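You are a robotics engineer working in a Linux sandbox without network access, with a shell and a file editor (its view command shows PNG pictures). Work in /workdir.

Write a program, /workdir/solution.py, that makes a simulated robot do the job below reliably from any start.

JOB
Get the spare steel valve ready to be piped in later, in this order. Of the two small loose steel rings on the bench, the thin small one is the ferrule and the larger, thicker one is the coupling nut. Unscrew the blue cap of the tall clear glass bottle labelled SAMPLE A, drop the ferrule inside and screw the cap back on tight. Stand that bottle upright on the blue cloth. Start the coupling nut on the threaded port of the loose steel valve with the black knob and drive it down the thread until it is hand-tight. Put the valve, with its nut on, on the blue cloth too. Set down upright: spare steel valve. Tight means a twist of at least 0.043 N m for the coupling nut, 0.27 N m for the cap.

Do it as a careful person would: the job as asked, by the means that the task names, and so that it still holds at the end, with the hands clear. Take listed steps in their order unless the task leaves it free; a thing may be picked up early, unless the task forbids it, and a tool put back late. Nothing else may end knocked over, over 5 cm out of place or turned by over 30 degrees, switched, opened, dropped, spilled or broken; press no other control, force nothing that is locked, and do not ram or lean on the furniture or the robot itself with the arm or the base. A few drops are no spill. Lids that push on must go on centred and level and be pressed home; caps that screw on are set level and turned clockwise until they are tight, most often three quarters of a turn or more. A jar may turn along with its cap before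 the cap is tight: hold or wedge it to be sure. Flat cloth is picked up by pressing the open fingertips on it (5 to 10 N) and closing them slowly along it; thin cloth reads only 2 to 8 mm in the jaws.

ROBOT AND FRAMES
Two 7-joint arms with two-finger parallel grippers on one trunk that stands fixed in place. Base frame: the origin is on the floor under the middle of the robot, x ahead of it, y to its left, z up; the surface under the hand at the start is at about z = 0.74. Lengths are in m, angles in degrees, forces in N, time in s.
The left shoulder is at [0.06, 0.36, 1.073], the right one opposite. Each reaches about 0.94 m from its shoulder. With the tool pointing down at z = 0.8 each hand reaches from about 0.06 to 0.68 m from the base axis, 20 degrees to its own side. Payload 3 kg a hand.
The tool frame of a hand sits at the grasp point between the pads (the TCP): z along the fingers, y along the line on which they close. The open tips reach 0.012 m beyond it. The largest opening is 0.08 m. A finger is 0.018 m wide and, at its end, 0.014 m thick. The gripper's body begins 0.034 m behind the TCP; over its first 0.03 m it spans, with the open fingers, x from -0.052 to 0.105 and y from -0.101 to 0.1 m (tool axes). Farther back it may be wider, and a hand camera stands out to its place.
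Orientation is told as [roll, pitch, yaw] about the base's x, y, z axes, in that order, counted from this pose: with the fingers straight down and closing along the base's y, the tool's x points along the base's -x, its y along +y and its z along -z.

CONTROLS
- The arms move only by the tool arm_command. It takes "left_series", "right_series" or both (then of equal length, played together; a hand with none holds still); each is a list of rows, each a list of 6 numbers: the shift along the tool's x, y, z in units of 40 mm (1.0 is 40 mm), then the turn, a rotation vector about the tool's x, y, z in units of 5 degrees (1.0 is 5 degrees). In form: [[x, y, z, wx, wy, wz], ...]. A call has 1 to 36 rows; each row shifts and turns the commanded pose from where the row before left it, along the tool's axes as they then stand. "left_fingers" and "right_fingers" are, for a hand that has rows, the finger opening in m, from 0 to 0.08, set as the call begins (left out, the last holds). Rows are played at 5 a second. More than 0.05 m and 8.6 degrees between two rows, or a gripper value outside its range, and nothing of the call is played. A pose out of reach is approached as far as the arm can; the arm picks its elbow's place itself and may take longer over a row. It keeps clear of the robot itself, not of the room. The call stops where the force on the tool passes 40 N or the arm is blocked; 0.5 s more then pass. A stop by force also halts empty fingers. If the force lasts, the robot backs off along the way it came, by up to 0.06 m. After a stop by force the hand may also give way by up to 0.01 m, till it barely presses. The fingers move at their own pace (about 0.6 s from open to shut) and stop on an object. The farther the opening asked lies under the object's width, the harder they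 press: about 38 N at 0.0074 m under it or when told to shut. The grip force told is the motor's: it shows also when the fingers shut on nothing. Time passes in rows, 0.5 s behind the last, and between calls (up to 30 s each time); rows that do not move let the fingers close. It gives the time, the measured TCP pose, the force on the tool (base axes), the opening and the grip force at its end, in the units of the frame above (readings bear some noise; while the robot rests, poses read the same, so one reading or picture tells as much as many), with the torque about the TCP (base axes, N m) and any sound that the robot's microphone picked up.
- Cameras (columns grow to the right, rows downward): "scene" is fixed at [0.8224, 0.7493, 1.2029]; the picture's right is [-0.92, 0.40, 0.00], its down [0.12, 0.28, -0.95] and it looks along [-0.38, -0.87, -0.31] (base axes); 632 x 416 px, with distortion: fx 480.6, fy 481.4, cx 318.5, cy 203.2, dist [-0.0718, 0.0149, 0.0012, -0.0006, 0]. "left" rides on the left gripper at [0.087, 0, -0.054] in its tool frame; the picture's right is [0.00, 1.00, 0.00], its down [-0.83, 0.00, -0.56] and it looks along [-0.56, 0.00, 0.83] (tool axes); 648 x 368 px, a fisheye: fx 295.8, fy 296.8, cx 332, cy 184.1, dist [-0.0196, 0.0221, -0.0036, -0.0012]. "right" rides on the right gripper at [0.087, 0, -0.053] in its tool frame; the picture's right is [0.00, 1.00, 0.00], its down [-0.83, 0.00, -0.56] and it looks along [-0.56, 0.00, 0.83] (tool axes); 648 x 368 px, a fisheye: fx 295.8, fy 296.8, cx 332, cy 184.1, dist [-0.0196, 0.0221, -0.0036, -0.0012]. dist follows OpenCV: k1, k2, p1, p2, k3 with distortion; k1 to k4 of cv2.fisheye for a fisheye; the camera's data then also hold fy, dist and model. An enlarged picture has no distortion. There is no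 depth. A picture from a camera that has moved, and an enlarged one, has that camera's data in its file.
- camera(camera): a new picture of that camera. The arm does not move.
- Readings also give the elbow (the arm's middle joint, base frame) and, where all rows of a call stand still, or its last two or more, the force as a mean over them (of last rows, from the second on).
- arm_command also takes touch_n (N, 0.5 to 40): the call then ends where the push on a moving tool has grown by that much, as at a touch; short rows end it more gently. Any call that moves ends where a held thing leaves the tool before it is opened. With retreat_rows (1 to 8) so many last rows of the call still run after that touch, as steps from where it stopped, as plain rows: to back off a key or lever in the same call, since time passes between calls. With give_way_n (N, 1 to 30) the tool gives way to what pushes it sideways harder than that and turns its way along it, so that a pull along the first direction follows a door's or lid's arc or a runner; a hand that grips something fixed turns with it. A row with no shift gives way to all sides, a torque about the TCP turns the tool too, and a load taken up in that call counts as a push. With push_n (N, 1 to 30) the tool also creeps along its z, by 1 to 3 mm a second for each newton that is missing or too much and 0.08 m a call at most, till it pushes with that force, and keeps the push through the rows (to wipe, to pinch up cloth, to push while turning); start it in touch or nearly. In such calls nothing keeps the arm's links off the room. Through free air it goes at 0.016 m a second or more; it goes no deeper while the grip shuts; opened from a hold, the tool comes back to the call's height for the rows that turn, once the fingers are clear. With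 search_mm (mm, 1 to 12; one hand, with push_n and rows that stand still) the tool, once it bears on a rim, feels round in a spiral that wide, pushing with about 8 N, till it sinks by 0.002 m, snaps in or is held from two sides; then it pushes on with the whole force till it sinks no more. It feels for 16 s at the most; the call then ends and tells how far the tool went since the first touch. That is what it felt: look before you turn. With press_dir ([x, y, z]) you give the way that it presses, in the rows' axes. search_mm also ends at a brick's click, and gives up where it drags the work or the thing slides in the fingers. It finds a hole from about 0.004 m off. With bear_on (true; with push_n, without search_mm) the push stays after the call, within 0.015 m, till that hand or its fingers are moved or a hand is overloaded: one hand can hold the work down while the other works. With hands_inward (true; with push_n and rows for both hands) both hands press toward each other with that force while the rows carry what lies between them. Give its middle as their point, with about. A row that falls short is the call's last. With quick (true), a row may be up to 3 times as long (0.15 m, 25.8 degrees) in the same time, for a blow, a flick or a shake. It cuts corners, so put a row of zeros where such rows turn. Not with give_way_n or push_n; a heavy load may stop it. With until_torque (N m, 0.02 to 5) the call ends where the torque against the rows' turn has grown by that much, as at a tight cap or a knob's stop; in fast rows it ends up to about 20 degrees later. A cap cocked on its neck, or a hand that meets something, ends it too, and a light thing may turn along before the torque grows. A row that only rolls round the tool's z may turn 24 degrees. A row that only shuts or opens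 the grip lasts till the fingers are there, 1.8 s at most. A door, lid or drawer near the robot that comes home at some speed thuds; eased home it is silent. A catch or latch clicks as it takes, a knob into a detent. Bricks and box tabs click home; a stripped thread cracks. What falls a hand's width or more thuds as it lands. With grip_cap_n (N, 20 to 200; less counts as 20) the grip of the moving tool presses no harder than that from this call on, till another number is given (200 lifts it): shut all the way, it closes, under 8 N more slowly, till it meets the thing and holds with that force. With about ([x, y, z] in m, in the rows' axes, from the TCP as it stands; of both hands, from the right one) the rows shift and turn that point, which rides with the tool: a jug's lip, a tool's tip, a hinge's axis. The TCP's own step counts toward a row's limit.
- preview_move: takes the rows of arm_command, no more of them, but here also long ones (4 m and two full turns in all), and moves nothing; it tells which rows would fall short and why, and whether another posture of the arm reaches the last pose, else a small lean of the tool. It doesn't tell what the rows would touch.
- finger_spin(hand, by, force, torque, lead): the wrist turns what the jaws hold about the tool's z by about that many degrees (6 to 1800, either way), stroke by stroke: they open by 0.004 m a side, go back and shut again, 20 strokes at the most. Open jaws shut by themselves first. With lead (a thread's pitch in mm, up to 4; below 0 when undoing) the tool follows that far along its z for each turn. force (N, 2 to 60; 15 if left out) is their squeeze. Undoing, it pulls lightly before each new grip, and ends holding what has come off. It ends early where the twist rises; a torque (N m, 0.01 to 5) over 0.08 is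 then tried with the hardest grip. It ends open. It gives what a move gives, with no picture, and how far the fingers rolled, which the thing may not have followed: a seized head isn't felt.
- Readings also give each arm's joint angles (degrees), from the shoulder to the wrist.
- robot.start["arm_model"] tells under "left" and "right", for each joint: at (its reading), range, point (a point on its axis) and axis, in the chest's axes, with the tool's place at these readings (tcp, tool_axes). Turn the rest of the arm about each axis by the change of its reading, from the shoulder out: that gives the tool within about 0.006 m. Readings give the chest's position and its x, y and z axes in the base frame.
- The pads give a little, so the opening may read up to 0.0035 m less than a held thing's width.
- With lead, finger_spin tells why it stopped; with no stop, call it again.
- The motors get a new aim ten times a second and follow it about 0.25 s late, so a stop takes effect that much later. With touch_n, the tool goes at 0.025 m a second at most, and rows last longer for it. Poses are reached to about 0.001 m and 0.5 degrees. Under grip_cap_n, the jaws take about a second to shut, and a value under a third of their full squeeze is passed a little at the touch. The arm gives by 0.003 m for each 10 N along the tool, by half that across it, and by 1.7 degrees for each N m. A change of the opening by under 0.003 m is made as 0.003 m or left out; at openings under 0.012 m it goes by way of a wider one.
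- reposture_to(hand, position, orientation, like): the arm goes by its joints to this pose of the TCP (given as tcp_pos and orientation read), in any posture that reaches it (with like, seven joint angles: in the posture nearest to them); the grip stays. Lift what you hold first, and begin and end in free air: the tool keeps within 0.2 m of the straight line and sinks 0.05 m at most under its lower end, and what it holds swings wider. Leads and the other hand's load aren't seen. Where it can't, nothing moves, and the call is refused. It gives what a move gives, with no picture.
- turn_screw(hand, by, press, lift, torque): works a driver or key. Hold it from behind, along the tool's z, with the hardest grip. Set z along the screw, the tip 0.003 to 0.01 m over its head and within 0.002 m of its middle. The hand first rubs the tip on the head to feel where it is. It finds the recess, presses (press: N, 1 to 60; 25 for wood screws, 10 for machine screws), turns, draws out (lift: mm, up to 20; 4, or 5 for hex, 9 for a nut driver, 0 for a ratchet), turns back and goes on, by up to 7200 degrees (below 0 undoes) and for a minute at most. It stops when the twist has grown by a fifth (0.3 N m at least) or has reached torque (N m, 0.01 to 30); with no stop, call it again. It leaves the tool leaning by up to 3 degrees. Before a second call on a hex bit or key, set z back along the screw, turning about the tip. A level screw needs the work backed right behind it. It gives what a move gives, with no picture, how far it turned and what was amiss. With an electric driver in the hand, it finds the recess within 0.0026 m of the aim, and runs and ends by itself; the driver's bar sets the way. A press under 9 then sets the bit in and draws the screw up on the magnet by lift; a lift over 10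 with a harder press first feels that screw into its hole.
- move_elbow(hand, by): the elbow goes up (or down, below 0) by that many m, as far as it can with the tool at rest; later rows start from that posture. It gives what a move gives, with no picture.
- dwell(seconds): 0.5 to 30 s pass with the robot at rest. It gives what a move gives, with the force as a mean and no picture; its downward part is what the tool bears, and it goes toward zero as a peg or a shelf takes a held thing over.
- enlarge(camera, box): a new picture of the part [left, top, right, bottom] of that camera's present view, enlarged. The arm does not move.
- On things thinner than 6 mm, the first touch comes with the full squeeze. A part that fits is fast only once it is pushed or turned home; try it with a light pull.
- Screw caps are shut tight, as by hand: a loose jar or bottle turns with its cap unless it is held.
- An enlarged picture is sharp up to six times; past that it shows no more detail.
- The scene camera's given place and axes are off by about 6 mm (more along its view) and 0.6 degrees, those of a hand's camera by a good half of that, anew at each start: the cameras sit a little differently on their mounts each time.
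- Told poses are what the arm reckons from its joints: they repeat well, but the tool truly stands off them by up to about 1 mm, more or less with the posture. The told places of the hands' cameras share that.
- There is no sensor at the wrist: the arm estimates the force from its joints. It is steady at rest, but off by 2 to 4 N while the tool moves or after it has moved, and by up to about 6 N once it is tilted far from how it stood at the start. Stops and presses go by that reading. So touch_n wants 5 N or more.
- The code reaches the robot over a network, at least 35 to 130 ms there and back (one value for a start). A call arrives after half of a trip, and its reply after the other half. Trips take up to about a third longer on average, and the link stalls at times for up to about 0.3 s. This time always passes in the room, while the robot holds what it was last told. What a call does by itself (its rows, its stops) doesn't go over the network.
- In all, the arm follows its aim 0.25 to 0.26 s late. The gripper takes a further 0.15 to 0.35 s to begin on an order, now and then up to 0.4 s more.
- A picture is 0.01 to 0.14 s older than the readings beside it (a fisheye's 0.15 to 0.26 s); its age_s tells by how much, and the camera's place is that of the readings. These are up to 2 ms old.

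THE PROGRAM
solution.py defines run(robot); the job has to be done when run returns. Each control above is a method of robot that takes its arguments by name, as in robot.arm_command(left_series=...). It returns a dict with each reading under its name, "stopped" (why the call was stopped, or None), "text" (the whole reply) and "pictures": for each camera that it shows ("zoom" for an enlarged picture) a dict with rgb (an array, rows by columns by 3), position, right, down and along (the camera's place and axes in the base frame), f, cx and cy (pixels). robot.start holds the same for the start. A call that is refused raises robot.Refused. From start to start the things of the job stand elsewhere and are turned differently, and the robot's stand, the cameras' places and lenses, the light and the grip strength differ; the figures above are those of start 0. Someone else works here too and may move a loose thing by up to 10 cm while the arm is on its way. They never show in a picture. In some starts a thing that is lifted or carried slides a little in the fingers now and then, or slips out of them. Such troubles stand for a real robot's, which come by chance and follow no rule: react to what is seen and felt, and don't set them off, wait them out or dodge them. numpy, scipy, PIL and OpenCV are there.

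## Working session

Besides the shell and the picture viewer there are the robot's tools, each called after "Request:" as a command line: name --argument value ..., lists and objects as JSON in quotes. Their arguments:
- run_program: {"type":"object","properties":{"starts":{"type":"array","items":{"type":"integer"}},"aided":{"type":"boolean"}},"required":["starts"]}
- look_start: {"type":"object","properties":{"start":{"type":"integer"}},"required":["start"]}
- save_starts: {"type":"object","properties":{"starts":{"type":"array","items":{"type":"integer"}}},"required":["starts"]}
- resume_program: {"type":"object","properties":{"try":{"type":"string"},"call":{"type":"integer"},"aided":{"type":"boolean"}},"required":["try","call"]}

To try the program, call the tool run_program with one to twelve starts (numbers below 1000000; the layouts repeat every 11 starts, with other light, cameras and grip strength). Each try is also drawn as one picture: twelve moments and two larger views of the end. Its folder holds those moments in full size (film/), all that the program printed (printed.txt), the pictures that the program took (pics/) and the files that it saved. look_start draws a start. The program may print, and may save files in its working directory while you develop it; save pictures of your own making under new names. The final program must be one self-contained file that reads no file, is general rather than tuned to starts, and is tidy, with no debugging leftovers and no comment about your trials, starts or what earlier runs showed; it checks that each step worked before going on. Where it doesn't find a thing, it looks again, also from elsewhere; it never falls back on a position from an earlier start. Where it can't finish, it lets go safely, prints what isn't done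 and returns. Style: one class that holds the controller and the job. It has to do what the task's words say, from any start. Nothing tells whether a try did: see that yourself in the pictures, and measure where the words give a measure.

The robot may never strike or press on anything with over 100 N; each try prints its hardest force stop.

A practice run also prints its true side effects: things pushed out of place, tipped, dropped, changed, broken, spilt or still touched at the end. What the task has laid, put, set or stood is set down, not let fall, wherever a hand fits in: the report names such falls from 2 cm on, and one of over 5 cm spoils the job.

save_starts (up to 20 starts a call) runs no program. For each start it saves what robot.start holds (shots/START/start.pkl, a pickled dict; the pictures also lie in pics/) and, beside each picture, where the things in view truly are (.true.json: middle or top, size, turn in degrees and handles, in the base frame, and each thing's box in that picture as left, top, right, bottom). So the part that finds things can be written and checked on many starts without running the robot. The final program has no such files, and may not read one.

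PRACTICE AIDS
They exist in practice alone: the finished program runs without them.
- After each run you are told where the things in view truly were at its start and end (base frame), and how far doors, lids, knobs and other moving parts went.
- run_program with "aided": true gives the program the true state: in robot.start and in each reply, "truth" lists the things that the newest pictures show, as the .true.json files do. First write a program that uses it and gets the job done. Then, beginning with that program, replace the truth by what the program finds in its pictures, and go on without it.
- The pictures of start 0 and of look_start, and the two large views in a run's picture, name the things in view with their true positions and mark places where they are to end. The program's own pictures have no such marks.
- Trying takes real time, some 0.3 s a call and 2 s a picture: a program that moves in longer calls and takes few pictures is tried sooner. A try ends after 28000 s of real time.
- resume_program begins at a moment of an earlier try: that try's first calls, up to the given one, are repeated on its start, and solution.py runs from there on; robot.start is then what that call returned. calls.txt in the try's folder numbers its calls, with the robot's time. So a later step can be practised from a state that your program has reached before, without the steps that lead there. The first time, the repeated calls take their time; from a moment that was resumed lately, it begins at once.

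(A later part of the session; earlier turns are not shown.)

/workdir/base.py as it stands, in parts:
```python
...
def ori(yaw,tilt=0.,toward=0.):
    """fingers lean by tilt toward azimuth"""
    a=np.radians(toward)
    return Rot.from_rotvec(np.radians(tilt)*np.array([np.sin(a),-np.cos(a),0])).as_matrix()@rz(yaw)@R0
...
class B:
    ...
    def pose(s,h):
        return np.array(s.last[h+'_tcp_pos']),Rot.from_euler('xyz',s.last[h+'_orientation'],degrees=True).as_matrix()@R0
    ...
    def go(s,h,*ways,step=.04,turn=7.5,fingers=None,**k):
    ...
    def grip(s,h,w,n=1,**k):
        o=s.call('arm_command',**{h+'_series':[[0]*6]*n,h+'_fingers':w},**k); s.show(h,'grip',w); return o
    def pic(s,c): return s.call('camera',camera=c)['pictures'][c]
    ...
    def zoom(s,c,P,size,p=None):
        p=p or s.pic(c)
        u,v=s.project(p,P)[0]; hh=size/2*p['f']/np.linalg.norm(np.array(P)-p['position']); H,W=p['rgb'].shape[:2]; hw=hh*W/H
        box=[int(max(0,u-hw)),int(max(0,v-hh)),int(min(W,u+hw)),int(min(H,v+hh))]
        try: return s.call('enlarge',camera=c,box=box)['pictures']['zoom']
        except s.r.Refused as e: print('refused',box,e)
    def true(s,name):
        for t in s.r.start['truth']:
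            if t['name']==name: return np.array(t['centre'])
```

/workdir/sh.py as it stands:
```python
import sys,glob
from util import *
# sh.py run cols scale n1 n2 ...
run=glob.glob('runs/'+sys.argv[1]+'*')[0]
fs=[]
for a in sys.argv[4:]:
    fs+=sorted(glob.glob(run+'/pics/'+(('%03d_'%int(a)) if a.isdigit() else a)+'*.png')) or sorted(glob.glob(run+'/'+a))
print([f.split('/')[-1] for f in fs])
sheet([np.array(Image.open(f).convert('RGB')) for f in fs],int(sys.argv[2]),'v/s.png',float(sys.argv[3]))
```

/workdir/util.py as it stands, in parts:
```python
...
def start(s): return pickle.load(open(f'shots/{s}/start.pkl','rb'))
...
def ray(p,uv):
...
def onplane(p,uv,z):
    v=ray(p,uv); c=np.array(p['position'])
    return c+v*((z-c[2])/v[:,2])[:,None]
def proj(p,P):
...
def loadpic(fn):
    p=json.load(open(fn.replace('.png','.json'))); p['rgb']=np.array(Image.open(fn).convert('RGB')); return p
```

View /workdir/v/s.png

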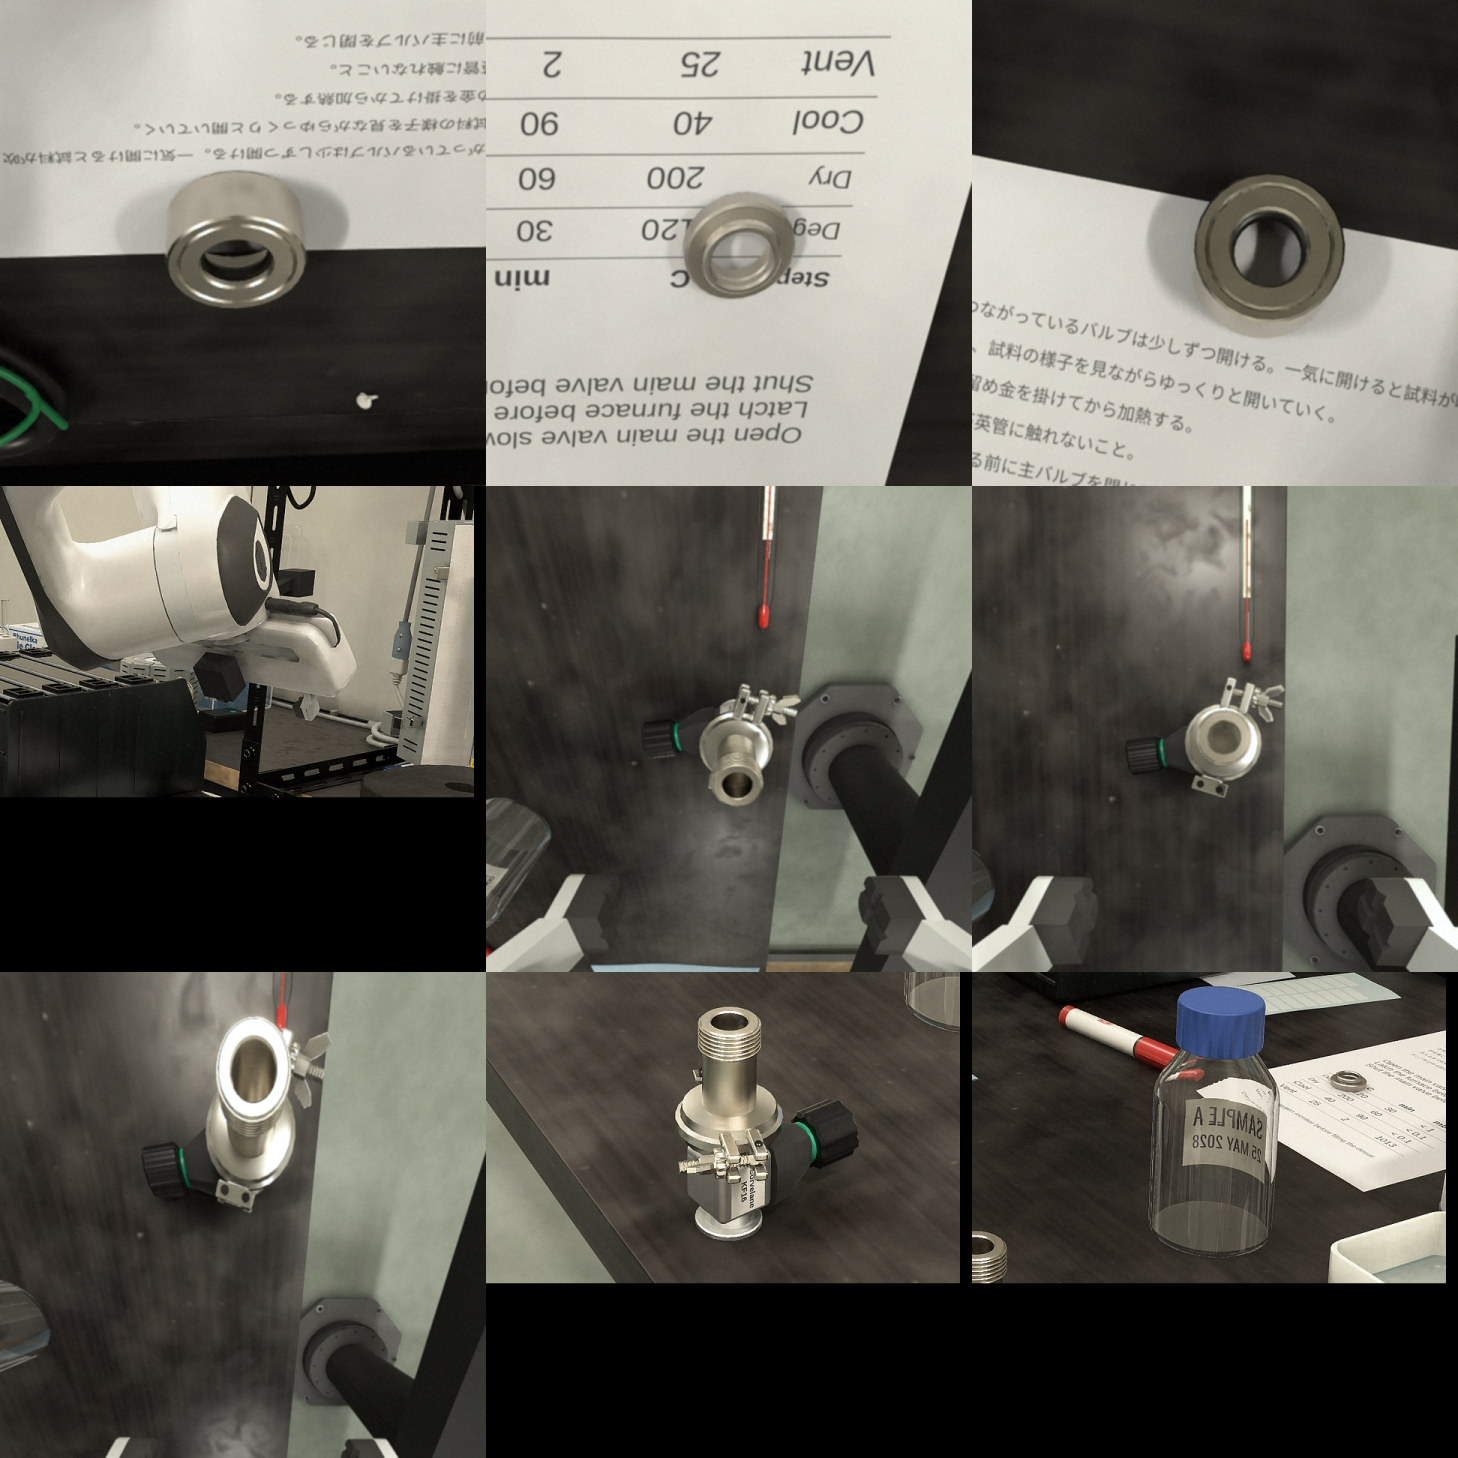

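```bash
cd /workdir; cat >> util.py <<'E'
def tri(obs):
    A=np.zeros((3,3)); b=np.zeros(3)
    for p,uv in obs:
        v=ray(p,[uv])[0]; M=np.eye(3)-np.outer(v,v); A+=M; b+=M@np.array(p['position'])
    X=np.linalg.solve(A,b)
    return X,[np.round(proj(p,X)[0]-uv,1) for p,uv in obs]
def P(run,n):
    import glob
    return loadpic(sorted(glob.glob(f'runs/{run}*/pics/{n:03d}_*.png'))[0])
E
python3 -c "
from util import *
a=P('002',4); b=P('002',11); f=P('002',6)
X,r=tri([(a,(236/.75,260/.75)),(b,((1269-972)/.75,248/.75))]); print(X,r)
print(onplane(b,[((1194-972)/.75,248/.75),((1345-972)/.75,248/.75),((1232-972)/.75,248/.75),((1306-972)/.75,248/.75)],X[2]))
print(onplane(a,[(236/.75,170/.75)],.74),onplane(a,[(236/.75,213/.75)],X[2]))
print(onplane(f,[((684-486)/.75,245/.75),((797-486)/.75,245/.75)],.744))
v1=P('002',30);v2=P('002',33);v3=P('002',38)
X,r=tri([(v1,((737-486)/.75,(783-486)/.75)),(v2,((1222-972)/.75,(735-486)/.75))]); print(X,r)
print(onplane(v1,[((711-486)/.75,(783-486)/.75),((763-486)/.75,(783-486)/.75)],.84))
print(onplane(v3,[((698-486)/.75,(1022-972)/.75),((762-486)/.75,(1022-972)/.75)],.84))
print(v3['position'],v3['f'],np.linalg.norm(np.array(v3['position'])-X))
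"

```

```text
[ 0.95064147 -0.21610617  0.75412548] [array([-26.7,   4.6]), array([-29.1,  -1.1])]
[[ 0.94838334 -0.20467648  0.75412548]
 [ 0.95426015 -0.23720918  0.75412548]
 [ 0.94986237 -0.21286408  0.75412548]
 [ 0.9527424  -0.22880727  0.75412548]]
[[ 0.93367475 -0.21081112  0.74      ]] [[ 0.93291712 -0.21137806  0.75412548]]
[[ 0.80711324 -0.1638735   0.744     ]
 [ 0.80773323 -0.13837569  0.744     ]]
[ 0.37475808 -0.39312759  0.83571631] [array([-0.6,  0. ]), array([ 0.7, -0. ])]
[[ 0.38764653 -0.39585975  0.84      ]
 [ 0.36156909 -0.39584238  0.84      ]]
[[ 0.36850337 -0.38574249  0.84      ]
 [ 0.39305592 -0.3985742   0.84      ]]
[0.0994, -0.9073, 1.1578] 2006.8 0.6662831584211384
```

```bash
cd /workdir; cat > e2.py <<'E'
def run(robot):
    b=B(robot)
    sc=robot.start['pictures']['scene']['position']
    p=np.array([.45,-.35,1.05]); az=np.degrees(np.arctan2(*(p-sc)[1::-1]))
    b.go('left',([.4,.3,1.1],ori(0)))
    b.go('right',(p,ori(az-90)))
    b.zoom('scene',p+[0,0,.09],.26)
    b.go('right',(p,ori(az)))
    b.zoom('scene',p+[0,0,.09],.26)
    c=b.true('cap')
    b.go('right',(c+[0,0,.1],ori(90)))
    b.go('right',(c+[0,0,.003],ori(90)),step=.02)
    b.grip('right',0.,3); print(b.last['text'])
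    b.go('right',(c+[0,0,.02],ori(90)),step=.01)
    b.go('right',([.46,-.09,.889],ori(90)),step=.02)
    b.go('right',([.46,-.09,.865],ori(90)),touch_n=6,step=.004); print(b.last['text'][-300:])
    b.grip('right',.08,2)
    b.go('right',([.46,-.09,1.0],ori(90)))
    b.go('right',([.72,-.22,1.05],ori(189,20,9)))
    b.go('right',([.88,-.225,.86],ori(189,38,9)))
    b.zoom('scene',[.85,-.23,.83],.35)
    b.go('right',([.92,-.22,.79],ori(189,38,9)),step=.01,fingers=.06)
    b.go('right',([.95,-.216,.78],ori(189,38,9)),step=.005)
    print(b.last['text'])
    b.pic('right')
    b.zoom('scene',[.85,-.23,.83],.35)
    b.zoom('left',[.9,-.23,.83],.25)
E
cat base.py e2.py > solution.py
```

```text
(no output)
```

Request:
run_program --starts '[10]' --aided true

```text
start 10: the program ran to its end; ended at 31 s after 26 calls; force stops 0; side effects: none; picture: runs/003_start10/film.png
truly, at the start (base frame, m): lab bottle middle [0.592, -0.28, 0.808], turned 124.0 degrees; steel ferrule middle [0.81, -0.155, 0.744], turned -2.0 degrees; wiping cloth middle [0.467, 0.098, 0.741], its own corners [[0.344, 0.224, 0.741], [0.34, -0.015, 0.741], [0.581, -0.022, 0.741], [0.586, 0.217, 0.741]], 100% lying open; spare angle valve middle [0.378, -0.392, 0.79], turned -173.0 degrees; cap middle [0.592, -0.28, 0.869], turned 124.0 degrees; slit foam collar middle [0.815, -0.436, 0.907]; spare valve knob middle [0.432, -0.382, 0.764], turned to -0.0 degrees (shut 0.0, open 180.0); foam pad middle [0.812, -0.434, 0.882]; front organiser lid middle [0.747, 0.227, 0.896], turned to -0.0 degrees (shut 0.0, open 100.0); soapy water tray middle [0.628, -0.45, 0.761], turned -90.0 degrees; lid middle [0.64, 0.31, 0.829], turned -90.0 degrees; ultrasonic cleaner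 lid middle [0.812, -0.446, 0.867], turned to -0.0 degrees (shut 0.0, open 100.0)
truly, at the end (base frame, m): lab bottle middle [0.46, -0.092, 0.808], turned 124.0 degrees; steel ferrule middle [0.81, -0.155, 0.744], turned -2.0 degrees; wiping cloth middle [0.467, 0.098, 0.741], its own corners [[0.344, 0.224, 0.741], [0.34, -0.015, 0.741], [0.581, -0.022, 0.741], [0.586, 0.217, 0.741]], 100% lying open; spare angle valve middle [0.378, -0.392, 0.79], turned -173.0 degrees; coupling nut middle [0.95, -0.215, 0.748], turned -90.0 degrees; tied mains lead middle [0.957, -0.294, 0.748]; twist tie middle [0.971, -0.296, 0.751], turned -90.0 degrees; fibre crumb middle [1.025, -0.179, 0.741], turned -38.0 degrees; method sheet middle [0.834, -0.196, 0.74], its own corners [[0.707, -0.103, 0.74], [0.705, -0.285, 0.74], [0.962, -0.289, 0.74], [0.964, -0.107, 0.74]], 100% lying open; small quartz wool tuft middle [0.986, -0.326, 0.753]; spare lead plug middle [0.834, -0.308, 0.748], turned -90.0 degrees; fibre crumb middle [1.104, -0.202, 0.742], turned 10.0 degrees; fibre crumb middle [1.029, -0.059, 0.742], turned -90.0 degrees; quartz sample tube middle [1.098, -0.32, 0.751], turned -176.0 degrees; label sheet middle [0.91, 0.013, 0.741], its own corners [[0.841, 0.059, 0.74], [0.83, -0.01, 0.74], [0.978, -0.033, 0.74], [0.989, 0.036, 0.74]], 100% lying open; furnace lab jack knob middle [1.175, -0.184, 0.768], turned to -0.0 degrees (shut 0.0, open 5040.0)
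truly, parts that move: spare valve knob turns from 0 (shut) to 180 (open) degrees: -0 at the start, -0 to -0 on the way, -0 at the end; front organiser lid turns from 0 (shut) to 100 (open) degrees: -0 at the start, -0 to -0 on the way, -0 at the end; ultrasonic cleaner lid turns from 0 (shut) to 100 (open) degrees: -0 at the start, -0 to -0 on the way, -0 at the end; ultrasonic cleaner start key slides from 0 (shut) to 2 (open) mm: -0 at the start, -0 to -0 on the way, -0 at the end; furnace lab jack knob turns from 0 (shut) to 5040 (open) degrees: -0 at the start, -0 to -0 on the way, -0 at the end; tube furnace lower latch turns from 0 (shut) to 100 (open) degrees: 75 at the start, 75 to 75 on the way, 75 at the end
ar along as the tool got
[18.2] right go [ 0.46  -0.09   0.865] -> [0.4605, -0.0894, 0.8724] [0.1, 0.4, 89.8] F [0.3, -1.4, -2.7] T [0.22, 0.1, -0.01] w 0.0469 36.8 q [25.1, 9.5, 8.7, 140.6, -3.4, 30.3, -53.2]
about the tool's z of: [180.0, -160.0]
chest position: [0.0, -0.0, 1.0732]
chest axes: [[1.0, 0.0, 0.0], [0.0, 1.0, 0.0], [0.0, 0.0, 1.0]]
stopped in row 6 (right hand): the force on the tool changed by as much as was asked; the commanded pose now lies on the row's line, as far along as the tool got
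[19.6] right grip 0.08 -> [0.4606, -0.0893, 0.8725] [0.0, 0.4, 89.8] F [0.5, -1.7, -0.3] T [0.25, 0.13, -0.01] w 0.0798 0.0 q [25.1, 9.5, 8.7, 140.6, -3.4, 30.3, -53.2]
[21.0] right go [ 0.46 -0.09  1.  ] -> [0.4604, -0.092, 1.0004] [0.3, -0.1, 90.3] F [-1.0, 0.9, -0.6] T [-0.05, 0.07, -0.01] w 0.0798 0.1 q [24.2, -6.0, 9.5, 136.7, 1.6, 49.4, -57.7]
[24.7] right go [ 0.72 -0.22  1.05] -> [0.7193, -0.2193, 1.0507] [-0.2, 20.2, -171.1] F [-1.8, 0.4, -0.8] T [-0.07, 0.05, -0.08] w 0.0798 0.0 q [9.5, 13.8, 2.8, 110.1, -2.7, 36.0, -174.9]
[26.9] right go [ 0.88  -0.225  0.86 ] -> [0.8797, -0.2262, 0.859] [0.3, 37.7, -170.7] F [-0.8, 0.5, 0.1] T [-0.19, 0.03, -0.03] w 0.0798 0.0 q [8.4, 55.2, 0.7, 80.4, -4.2, 6.8, -176.6]
[29.4] right go [ 0.92 -0.22  0.79] -> [0.9205, -0.2195, 0.7908] [0.2, 38.2, -170.8] F [-0.3, 0.0, 0.4] T [0.0, 0.08, 0.04] w 0.0598 0.1 q [7.9, 74.0, 1.8, 55.6, -5.2, 12.2, -176.6]
[31.1] right go [ 0.95  -0.216  0.78 ] -> [0.9413, -0.2174, 0.7835] [-0.3, 38.2, -171.5] F [-0.1, 0.7, 1.0] T [-0.13, 0.16, 0.14] w 0.0598 0.1 q [8.1, 87.2, 2.8, 31.8, -4.6, 22.8, -177.7]
time_s: 31.1
left_tcp_pos: [0.4002, 0.3, 1.1]
left_orientation: [0.1, 0.1, 0.0]
left_wrist_force: [-0.1, 0.3, -0.2]
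left_torque: [0.01, -0.06, 0.07]
left_grip_width: 0.0801
left_gripper_force: 0.2
left_joint angles: [20.4, -38.5, -9.0, 149.6, -6.0, 68.7, 15.5]
left_elbow: [-0.0599, 0.418, 1.3709]
right_tcp_pos: [0.9413, -0.2174, 0.7835]
right_orientation: [-0.3, 38.2, -171.5]
right_wrist_force: [-0.1, 0.7, 1.0]
right_torque: [-0.13, 0.16, 0.14]
right_grip_width: 0.0598
right_gripper_force: 0.1
right_joint angles: [8.1, 87.2, 2.8, 31.8, -4.6, 22.8, -177.7]
right_elbow: [0.3761, -0.3109, 1.006]
right hand out of reach, approached as far as the arm can: row 6 (row 6: the arm is stretched; short by 0.005 m and 0.0 degrees)
right joints allow a turn about the tool's z of: [300.0, -30.0]
chest position: [0.0, -0.0, 1.0732]
chest axes: [[1.0, 0.0, 0.0], [0.0, 1.0, 0.0], [0.0, 0.0, 1.0]]
```

```bash
cd /workdir; grep -v "^left_\|^right_\|^chest" runs/003_start10/printed.txt | cut -c1-260 | head -16; ls runs/003*/pics/*.png | xargs -n1 basename | tr '\n' ' '; python3 sh.py 003 2 1 '*zoom' '022_right'
```

```text
[2.0] left go [0.4 0.3 1.1] -> [0.4001, 0.2997, 1.1] [-0.2, 0.1, -0.1] F [0.0, -1.9, -0.5] T [0.31, -0.16, 0.11] w 0.0801 0.0 q [20.5, -38.5, -9.2, 149.7, -5.9, 68.7, 15.4]
[3.5] right go [ 0.45 -0.35  1.05] -> [0.4491, -0.3503, 1.0492] [-0.1, 0.0, -32.3] F [0.1, -0.6, 1.1] T [-0.01, 0.03, 0.05] w 0.0801 0.1 q [-11.9, -27.1, 12.9, 148.7, 6.7, 58.0, 28.3]
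[6.8] right go [ 0.45 -0.35  1.05] -> [0.4508, -0.3496, 1.0512] [0.1, -0.2, 58.0] F [-0.3, 0.0, 0.7] T [0.07, 0.04, -0.04] w 0.0801 0.1 q [4.5, -26.3, -2.9, 148.5, -1.3, 57.8, -55.4]
[8.5] right go [ 0.592 -0.28   0.969] -> [0.5923, -0.2809, 0.9684] [0.2, 0.3, 90.0] F [-1.5, -0.4, 0.5] T [-0.01, -0.13, -0.04] w 0.0801 0.1 q [10.7, 6.0, -2.2, 127.3, -0.1, 47.0, -81.4]
[10.1] right go [ 0.592 -0.28   0.872] -> [0.5929, -0.2789, 0.8724] [-0.1, -0.2, 89.8] F [-1.6, -1.0, 0.4] T [0.13, -0.11, 0.07] w 0.0801 0.0 q [10.1, 16.5, -1.5, 129.8, 1.0, 33.6, -81.9]
[12.4] right grip 0.0 -> [0.5925, -0.279, 0.8722] [-0.1, -0.2, 89.8] F [-1.7, -0.8, -0.1] T [0.12, -0.08, 0.09] w 0.0469 36.7 q [10.1, 16.4, -1.5, 129.9, 1.0, 33.5, -81.9]
time_s: 12.4
right joints allow a turn about the tool's z of: [240.0, -170.0]
[13.3] right go [ 0.592 -0.28   0.889] -> [0.5918, -0.2805, 0.8889] [-0.1, -0.1, 90.3] F [-0.5, 0.0, -3.8] T [-0.04, 0.04, -0.11] w 0.0469 36.9 q [9.9, 14.2, -1.4, 130.0, 0.8, 35.7, -82.4]
[16.4] right go [ 0.46  -0.09   0.889] -> [0.4606, -0.0894, 0.8889] [-0.2, -0.1, 89.9] F [0.3, -0.9, -2.1] T [0.0, 0.11, -0.06] w 0.0469 37.7 q [24.9, 7.1, 8.9, 140.8, -2.1, 32.0, -54.4]
STOP arm_command stopped in row 6 (right hand): the force on the tool changed by as much as was asked; the commanded pose now lies on the row's line, as far along as the tool got
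[18.2] right go [ 0.46  -0.09   0.865] -> [0.4605, -0.0894, 0.8724] [0.1, 0.4, 89.8] F [0.3, -1.4, -2.7] T [0.22, 0.1, -0.01] w 0.0469 36.8 q [25.1, 9.5, 8.7, 140.6, -3.4, 30.3, -53.2]
about the tool's z of: [180.0, -160.0]
stopped in row 6 (right hand): the force on the tool changed by as much as was asked; the commanded pose now lies on the row's line, as far along as the tool got
[19.6] right grip 0.08 -> [0.4606, -0.0893, 0.8725] [0.0, 0.4, 89.8] F [0.5, -1.7, -0.3] T [0.25, 0.13, -0.01] w 0.0798 0.0 q [25.1, 9.5, 8.7, 140.6, -3.4, 30.3, -53.2]
[21.0] right go [ 0.46 -0.09  1.  ] -> [0.4604, -0.092, 1.0004] [0.3, -0.1, 90.3] F [-1.0, 0.9, -0.6] T [-0.05, 0.07, -0.01] w 0.0798 0.1 q [24.2, -6.0, 9.5, 136.7, 1.6, 49.4, -57.7]
000_left.png 000_right.png 000_scene.png 003_scene.png 004_zoom.png 006_scene.png 007_zoom.png 021_scene.png 022_zoom.png 025_right.png 026_scene.png 027_zoom.png 028_left.png 029_zoom.png ['004_zoom.png', '007_zoom.png', '022_zoom.png', '027_zoom.png', '029_zoom.png']
```

View /workdir/v/s.png

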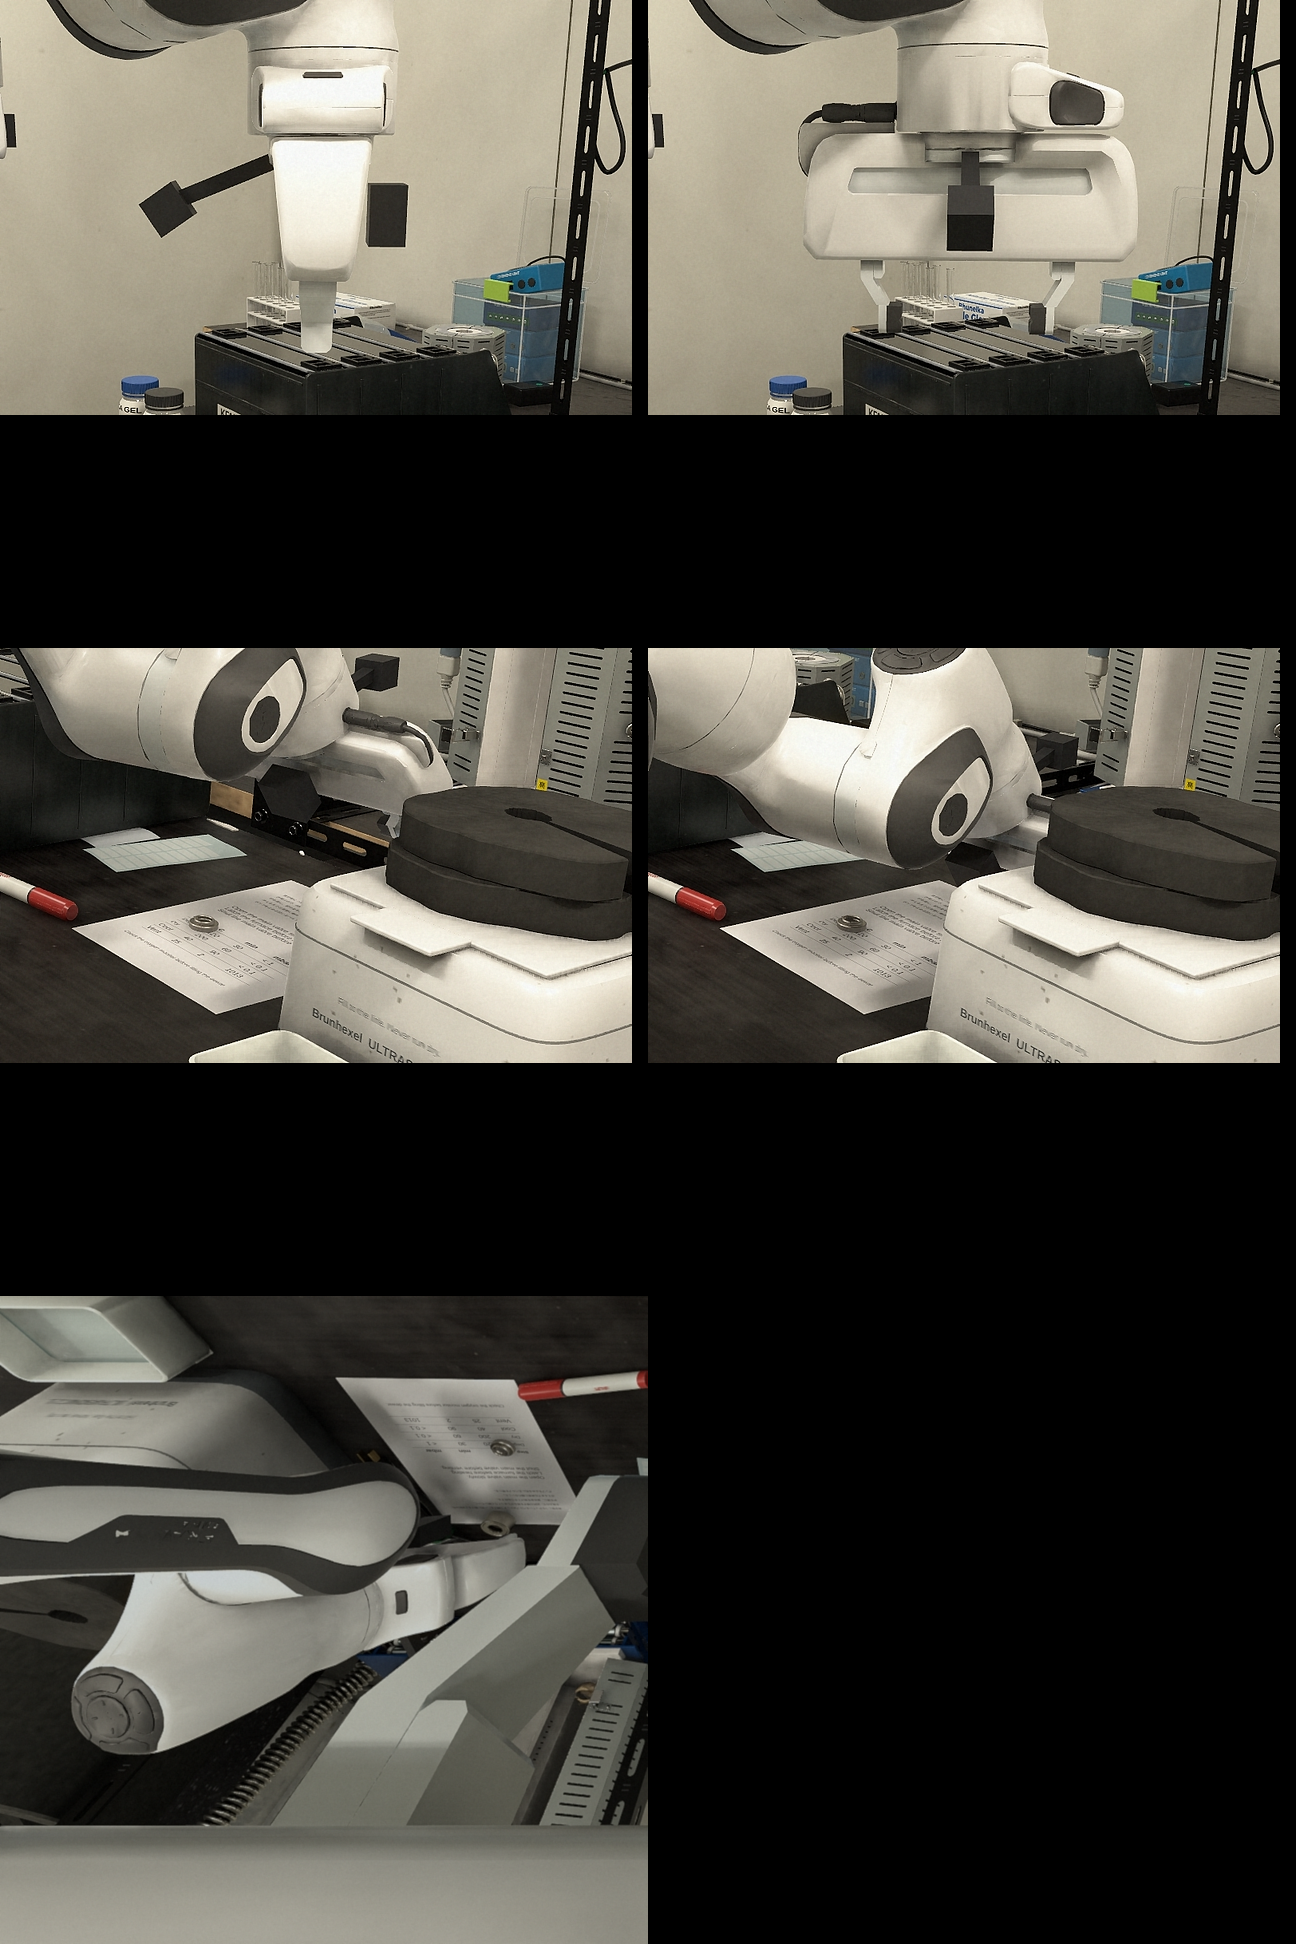

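```bash
cd /workdir; python3 -c "
from util import *
exec(open('base.py').read())
a=P('003',4); p=np.array([0.4491,-0.3503,1.0492]); R=ori(-32.3)
def tool(a,p,R,uv,ax,off=0):
    v=ray(a,[uv])[0]; c=R.T@(np.array(a['position'])-p); v=R.T@v
    return (c+v*(off-c[ax])/v[ax])
for n,uv,off in [('tip',(317,352),.047),('camL',(139,203),.012),('camB',(162,237),.012),('camR',(196,213),.012),('camT',(175,179),.012),('stalk',(272,160),0),('boxTL',(368,184),0.02),('boxBR',(406,247),0.02),('palmL',(285,280),.09),('palmR',(350,280),.09),('topL',(272,140),.09),('topR',(372,140),.09),('l7L',(249,60),0),('l7R',(398,60),0),('l6',(70,50),0)]:
    print(n,(tool(a,p,R,uv,1,-off)*1000).round(0),(tool(a,p,R,uv,1,off)*1000).round(0))
a=P('003',7); p=np.array([0.4508,-0.3496,1.0512]); R=ori(58)
for n,uv,off in [('tipL',(880,332),0),('padL',(902,303),0),('padR',(1029,333),0),('tipR',(1050,333),0),('knuckL',(861,272),0),('knuckR',(1076,272),0),('palm',(820,260),0.02),('bodyL',(804,220),0),('bodyR',(1138,220),0),('cam',(947,251),.09),('cam',(994,186),.1),('l7',(896,132),0),('l7',(1124,100),0)]:
    print(n,(tool(a,p,R,(uv[0]-648,uv[1]),0,off)*1000).round(0))
"
cat > e3.py <<'E'
def run(robot):
    b=B(robot)
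    b.go('right',([.95,-.214,.765],ori(189.3,45,9.3)),step=.005,turn=2)
    b.go('right',([.95,-.214,.750],ori(189.3,45,9.3)),step=.002,touch_n=5)
    b.pic('right')
    b.zoom('right',[.95,-.215,.75],.06)
    b.grip('right',0.,3,grip_cap_n=20)
    b.zoom('right',[.95,-.215,.75],.06)
    p,R=b.pose('right')
    b.go('right',(p+[-.01,0,.01],R),(p+[-.05,0,.015],R),step=.005)
    b.zoom('right',b.pose('right')[0],.06)
E
cat base.py e3.py > solution.py; tail -4 runs/003*/calls.txt
```

```text
tip [ -5. -47.  10.] [-6. 47. 28.]
camL [106. -12. -75.] [110.  12. -74.]
camB [ 92. -12. -54.] [ 96.  12. -52.]
camR [ 71. -12. -69.] [ 74.  12. -68.]
camT [ 84. -12. -89.] [ 87.  12. -89.]
stalk [  25.    0. -100.] [  25.    0. -100.]
boxTL [-33. -20. -87.] [-35.  20. -86.]
boxBR [-57. -20. -50.] [-61.  20. -46.]
palmL [ 13. -90. -38.] [ 18.  90. -16.]
palmR [-22. -90. -39.] [-28.  90. -16.]
topL [  21.  -90. -112.] [  29.   90. -113.]
topR [ -31.  -90. -112.] [ -40.   90. -113.]
l7L [  40.    0. -158.] [  40.    0. -158.]
l7R [ -49.    0. -158.] [ -49.    0. -158.]
l6 [ 148.    0. -165.] [ 148.    0. -165.]
tipL [ 0. 51.  9.]
padL [  0.  37. -10.]
padR [  0. -45.   8.]
tipR [  0. -58.   8.]
knuckL [  0.  63. -30.]
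knuckR [  0. -72. -31.]
palm [ 20.  86. -39.]
bodyL [  0.  99. -62.]
bodyR [   0. -108.  -63.]
cam [ 90.   8. -52.]
cam [100. -16. -87.]
l7 [   0.   41. -115.]
l7 [   0.  -95. -133.]
23 31.2 s camera
24 31.3 s enlarge
25 31.4 s camera
26 31.4 s enlarge
```

Request:
resume_program --try "003_start10" --call 22 --aided true

```text
start 10: the program ran to its end; ended at 40 s after 11 calls; force stops 0; side effects: none; picture: runs/004_start10/film.png
truly, at the start (base frame, m): lab bottle middle [0.592, -0.28, 0.808], turned 124.0 degrees; steel ferrule middle [0.81, -0.155, 0.744], turned -2.0 degrees; wiping cloth middle [0.467, 0.098, 0.741], its own corners [[0.344, 0.224, 0.741], [0.34, -0.015, 0.741], [0.581, -0.022, 0.741], [0.586, 0.217, 0.741]], 100% lying open; spare angle valve middle [0.378, -0.392, 0.79], turned -173.0 degrees; cap middle [0.592, -0.28, 0.869], turned 124.0 degrees; slit foam collar middle [0.815, -0.436, 0.907]; spare valve knob middle [0.432, -0.382, 0.764], turned to -0.0 degrees (shut 0.0, open 180.0); foam pad middle [0.812, -0.434, 0.882]; front organiser lid middle [0.747, 0.227, 0.896], turned to -0.0 degrees (shut 0.0, open 100.0); soapy water tray middle [0.628, -0.45, 0.761], turned -90.0 degrees; lid middle [0.64, 0.31, 0.829], turned -90.0 degrees; ultrasonic cleaner lid middle [0.812, -0.446, 0.867], turned to -0.0 degrees (shut 0.0, open 100.0)
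truly, at the end (base frame, m): lab bottle middle [0.46, -0.092, 0.808], turned 124.0 degrees; steel ferrule middle [0.81, -0.155, 0.744], turned -2.0 degrees; wiping cloth middle [0.467, 0.098, 0.741], its own corners [[0.344, 0.224, 0.741], [0.34, -0.015, 0.741], [0.581, -0.022, 0.741], [0.586, 0.217, 0.741]], 100% lying open; spare angle valve middle [0.378, -0.392, 0.79], turned -173.0 degrees; coupling nut middle [0.95, -0.215, 0.748], turned -90.0 degrees; method sheet middle [0.834, -0.196, 0.74], its own corners [[0.707, -0.103, 0.74], [0.705, -0.285, 0.74], [0.962, -0.289, 0.74], [0.964, -0.107, 0.74]], 100% lying open; tied mains lead middle [0.957, -0.294, 0.748]; spare lead plug middle [0.834, -0.308, 0.748], turned -90.0 degrees; twist tie middle [0.971, -0.296, 0.751], turned -90.0 degrees; fibre crumb middle [1.025, -0.179, 0.741], turned -38.0 degrees; small quartz wool tuft middle [0.986, -0.326, 0.753]; ultrasonic cleaner start key middle [0.804, -0.343, 0.815], slid to -0.0 (shut 0.0, open 0.002); fibre crumb middle [1.029, -0.059, 0.742], turned -90.0 degrees; quartz sample tube middle [1.098, -0.32, 0.751], turned -176.0 degrees; label sheet middle [0.91, 0.013, 0.741], its own corners [[0.841, 0.059, 0.74], [0.83, -0.01, 0.74], [0.978, -0.033, 0.74], [0.989, 0.036, 0.74]], 100% lying open; ultrasonic cleaner middle [0.821, -0.444, 0.802], turned -91.0 degrees
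truly, parts that move: spare valve knob turns from 0 (shut) to 180 (open) degrees: -0 at the start, -0 to -0 on the way, -0 at the end; front organiser lid turns from 0 (shut) to 100 (open) degrees: -0 at the start, -0 to -0 on the way, -0 at the end; ultrasonic cleaner lid turns from 0 (shut) to 100 (open) degrees: -0 at the start, -0 to -0 on the way, -0 at the end; ultrasonic cleaner start key slides from 0 (shut) to 2 (open) mm: -0 at the start, -0 to -0 on the way, -0 at the end; furnace lab jack knob turns from 0 (shut) to 5040 (open) degrees: -0 at the start, -0 to -0 on the way, -0 at the end; tube furnace lower latch turns from 0 (shut) to 100 (open) degrees: 75 at the start, 75 to 75 on the way, 75 at the end
[32.2] right go [ 0.95  -0.214  0.765] -> [0.942, -0.217, 0.7801] [-0.5, 39.4, -171.6] F [-0.8, -0.4, -0.6] T [-0.16, 0.0, -0.03] w 0.0598 0.0 q [8.5, 90.8, 2.3, 26.3, -3.3, 23.5, -178.4]
[33.5] right go [ 0.95  -0.214  0.75 ] -> [0.9415, -0.2171, 0.7755] [-0.3, 40.4, -171.0] F [0.2, 0.2, 0.0] T [-0.17, 0.21, -0.04] w 0.0598 0.0 q [8.4, 91.6, 2.6, 26.2, -3.4, 21.9, -179.1]
[37.1] right grip 0.0 -> [0.9415, -0.2172, 0.7755] [-0.2, 40.4, -170.9] F [0.3, 0.0, 0.3] T [-0.15, 0.24, -0.03] w 0.0 25.2 q [8.4, 91.6, 2.6, 26.2, -3.4, 21.9, -179.1]
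[40.2] right go [ 0.8915 -0.2172  0.7905] -> [0.8908, -0.2174, 0.7911] [-0.2, 40.4, -171.0] F [0.8, -0.2, 0.4] T [-0.01, 0.13, 0.09] w 0.0 24.6 q [9.2, 66.9, 0.2, 70.9, -3.8, 1.7, -176.2]
```

```bash
cd /workdir; cat > e3.py <<'E'
def run(robot):
    b=B(robot)
    az=np.arctan2(.145,.89); u=np.array([np.cos(az),np.sin(az),0]); S=np.array([.06,-.36,0]); A=np.degrees(az)
    R=ori(180+A,47,A)
    b.go('right',(S+u*.87+[0,0,.78],R),step=.005,turn=2)
    b.go('right',(S+u*.875+[0,0,.76],R),step=.005)
    b.go('right',(S+u*.875+[0,0,.750],R),step=.002,touch_n=5)
    z=b.pose('right')[0][2]+.001
    b.go('right',(S+u*.88+[0,0,z],R),step=.002)
    b.go('right',(S+u*.8885+[0,0,z],R),step=.002); print(b.last['text'][-400:])
    b.pic('right')
    b.zoom('right',[.95,-.215,.75],.06)
    b.grip('right',0.,3,grip_cap_n=20)
    b.zoom('right',[.95,-.215,.75],.06)
    p,R=b.pose('right')
    b.go('right',(p+[-.01,0,.01],R),(p+[-.05,0,.015],R),step=.005)
    b.zoom('right',b.pose('right')[0],.06)
E
cat base.py e3.py > solution.py
```

```text
(no output)
```

Request:
resume_program --try "003_start10" --call 22 --aided true

```text
start 10: the program ran to its end; ended at 46 s after 14 calls; force stops 0; side effects: coupling nut is still touched; picture: runs/005_start10/film.png
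truly, at the start (base frame, m): lab bottle middle [0.592, -0.28, 0.808], turned 124.0 degrees; steel ferrule middle [0.81, -0.155, 0.744], turned -2.0 degrees; wiping cloth middle [0.467, 0.098, 0.741], its own corners [[0.344, 0.224, 0.741], [0.34, -0.015, 0.741], [0.581, -0.022, 0.741], [0.586, 0.217, 0.741]], 100% lying open; spare angle valve middle [0.378, -0.392, 0.79], turned -173.0 degrees; cap middle [0.592, -0.28, 0.869], turned 124.0 degrees; slit foam collar middle [0.815, -0.436, 0.907]; spare valve knob middle [0.432, -0.382, 0.764], turned to -0.0 degrees (shut 0.0, open 180.0); foam pad middle [0.812, -0.434, 0.882]; front organiser lid middle [0.747, 0.227, 0.896], turned to -0.0 degrees (shut 0.0, open 100.0); soapy water tray middle [0.628, -0.45, 0.761], turned -90.0 degrees; lid middle [0.64, 0.31, 0.829], turned -90.0 degrees; ultrasonic cleaner lid middle [0.812, -0.446, 0.867], turned to -0.0 degrees (shut 0.0, open 100.0)
truly, at the end (base frame, m): lab bottle middle [0.46, -0.092, 0.808], turned 124.0 degrees; steel ferrule middle [0.811, -0.155, 0.744], turned -3.0 degrees; wiping cloth middle [0.467, 0.098, 0.741], its own corners [[0.344, 0.224, 0.741], [0.34, -0.015, 0.741], [0.581, -0.022, 0.741], [0.586, 0.217, 0.741]], 100% lying open; spare angle valve middle [0.378, -0.392, 0.79], turned -173.0 degrees; coupling nut middle [0.903, -0.214, 0.763], turned -96.0 degrees; method sheet middle [0.835, -0.196, 0.74], its own corners [[0.708, -0.103, 0.74], [0.705, -0.285, 0.74], [0.962, -0.289, 0.74], [0.965, -0.107, 0.74]], 100% lying open; spare lead plug middle [0.834, -0.308, 0.748], turned -90.0 degrees; tied mains lead middle [0.957, -0.294, 0.748]; twist tie middle [0.971, -0.296, 0.751], turned -90.0 degrees; fibre crumb middle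 [1.025, -0.179, 0.741], turned -38.0 degrees; small quartz wool tuft middle [0.986, -0.326, 0.753]; fibre crumb middle [1.029, -0.059, 0.742], turned -90.0 degrees; label sheet middle [0.91, 0.013, 0.741], its own corners [[0.841, 0.059, 0.74], [0.83, -0.01, 0.74], [0.978, -0.033, 0.74], [0.989, 0.036, 0.74]], 100% lying open; quartz sample tube middle [1.098, -0.32, 0.751], turned -176.0 degrees; ultrasonic cleaner middle [0.821, -0.444, 0.802], turned -91.0 degrees; foam pad middle [0.812, -0.434, 0.882]
truly, parts that move: spare valve knob turns from 0 (shut) to 180 (open) degrees: -0 at the start, -0 to -0 on the way, -0 at the end; front organiser lid turns from 0 (shut) to 100 (open) degrees: -0 at the start, -0 to -0 on the way, -0 at the end; ultrasonic cleaner lid turns from 0 (shut) to 100 (open) degrees: -0 at the start, -0 to -0 on the way, -0 at the end; furnace lab jack knob turns from 0 (shut) to 5040 (open) degrees: -0 at the start, -0 to -0 on the way, -0 at the end
[32.9] right go [ 0.9187 -0.2201  0.78  ] -> [0.9193, -0.2203, 0.7806] [0.0, 46.9, -170.8] F [-0.8, 1.5, -0.1] T [-0.12, -0.01, -0.15] w 0.0598 0.1 q [9.0, 76.6, 0.2, 57.6, -1.4, -1.1, -178.9]
[34.5] right go [ 0.9236 -0.2193  0.76  ] -> [0.9239, -0.2188, 0.76] [0.0, 46.9, -170.8] F [0.5, 0.8, 0.8] T [-0.08, 0.35, -0.09] w 0.0598 0.2 q [8.9, 82.2, 0.4, 50.0, -1.9, 0.9, -178.5]
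STOP arm_command stopped in row 6 (right hand): the force on the tool changed by as much as was asked; the commanded pose now lies on the row's line, as far along as the tool got
[36.3] right go [ 0.9236 -0.2193  0.75  ] -> [0.9244, -0.2194, 0.7557] [0.0, 47.1, -170.8] F [-0.2, -0.3, 2.1] T [-0.04, 0.28, -0.07] w 0.0598 0.1 q [8.8, 83.5, 0.4, 48.4, -2.2, 1.0, -178.3]
[37.4] right go [ 0.9285 -0.2185  0.7567] -> [0.9285, -0.2187, 0.757] [0.0, 47.0, -170.3] F [-0.1, -1.3, 0.7] T [-0.05, 0.23, 0.11] w 0.0598 0.1 q [8.4, 85.0, 1.5, 45.3, -2.6, 2.8, -179.3]
[39.0] right go [ 0.9369 -0.2171  0.7567] -> [0.9354, -0.2169, 0.7559] [0.0, 47.0, -170.8] F [-0.1, -0.3, 0.4] T [0.01, 0.23, -0.02] w 0.0598 0.0 q [8.8, 90.1, 0.8, 35.7, -2.4, 7.2, -178.5]
0, 47.0, -170.8]
right_wrist_force: [-0.1, -0.3, 0.4]
right_torque: [0.01, 0.23, -0.02]
right_grip_width: 0.0598
right_gripper_force: 0.0
right_joint angles: [8.8, 90.1, 0.8, 35.7, -2.4, 7.2, -178.5]
right_elbow: [0.3721, -0.31, 0.9899]
right joints allow a turn about the tool's z of: [310.0, -40.0]
chest position: [0.0, -0.0, 1.0732]
chest axes: [[1.0, 0.0, 0.0], [0.0, 1.0, 0.0], [0.0, 0.0, 1.0]]
[42.3] right grip 0.0 -> [0.9356, -0.2173, 0.7558] [0.0, 47.0, -170.8] F [0.2, -0.1, 0.8] T [0.03, 0.13, 0.12] w 0.0311 18.4 q [8.8, 90.3, 0.9, 35.4, -2.4, 7.3, -178.6]
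[45.4] right go [ 0.8856 -0.2173  0.7708] -> [0.8864, -0.2168, 0.7713] [0.0, 47.0, -170.8] F [0.4, 0.7, 0.1] T [-0.26, 0.31, 0.01] w 0.0311 19.1 q [10.5, 70.7, -1.6, 71.3, -3.3, -9.0, -175.1]
```

```bash
cd /workdir; python3 sh.py 005 3 .7 '*zoom'
```

```text
['038_zoom.png', '042_zoom.png', '045_zoom.png']
```

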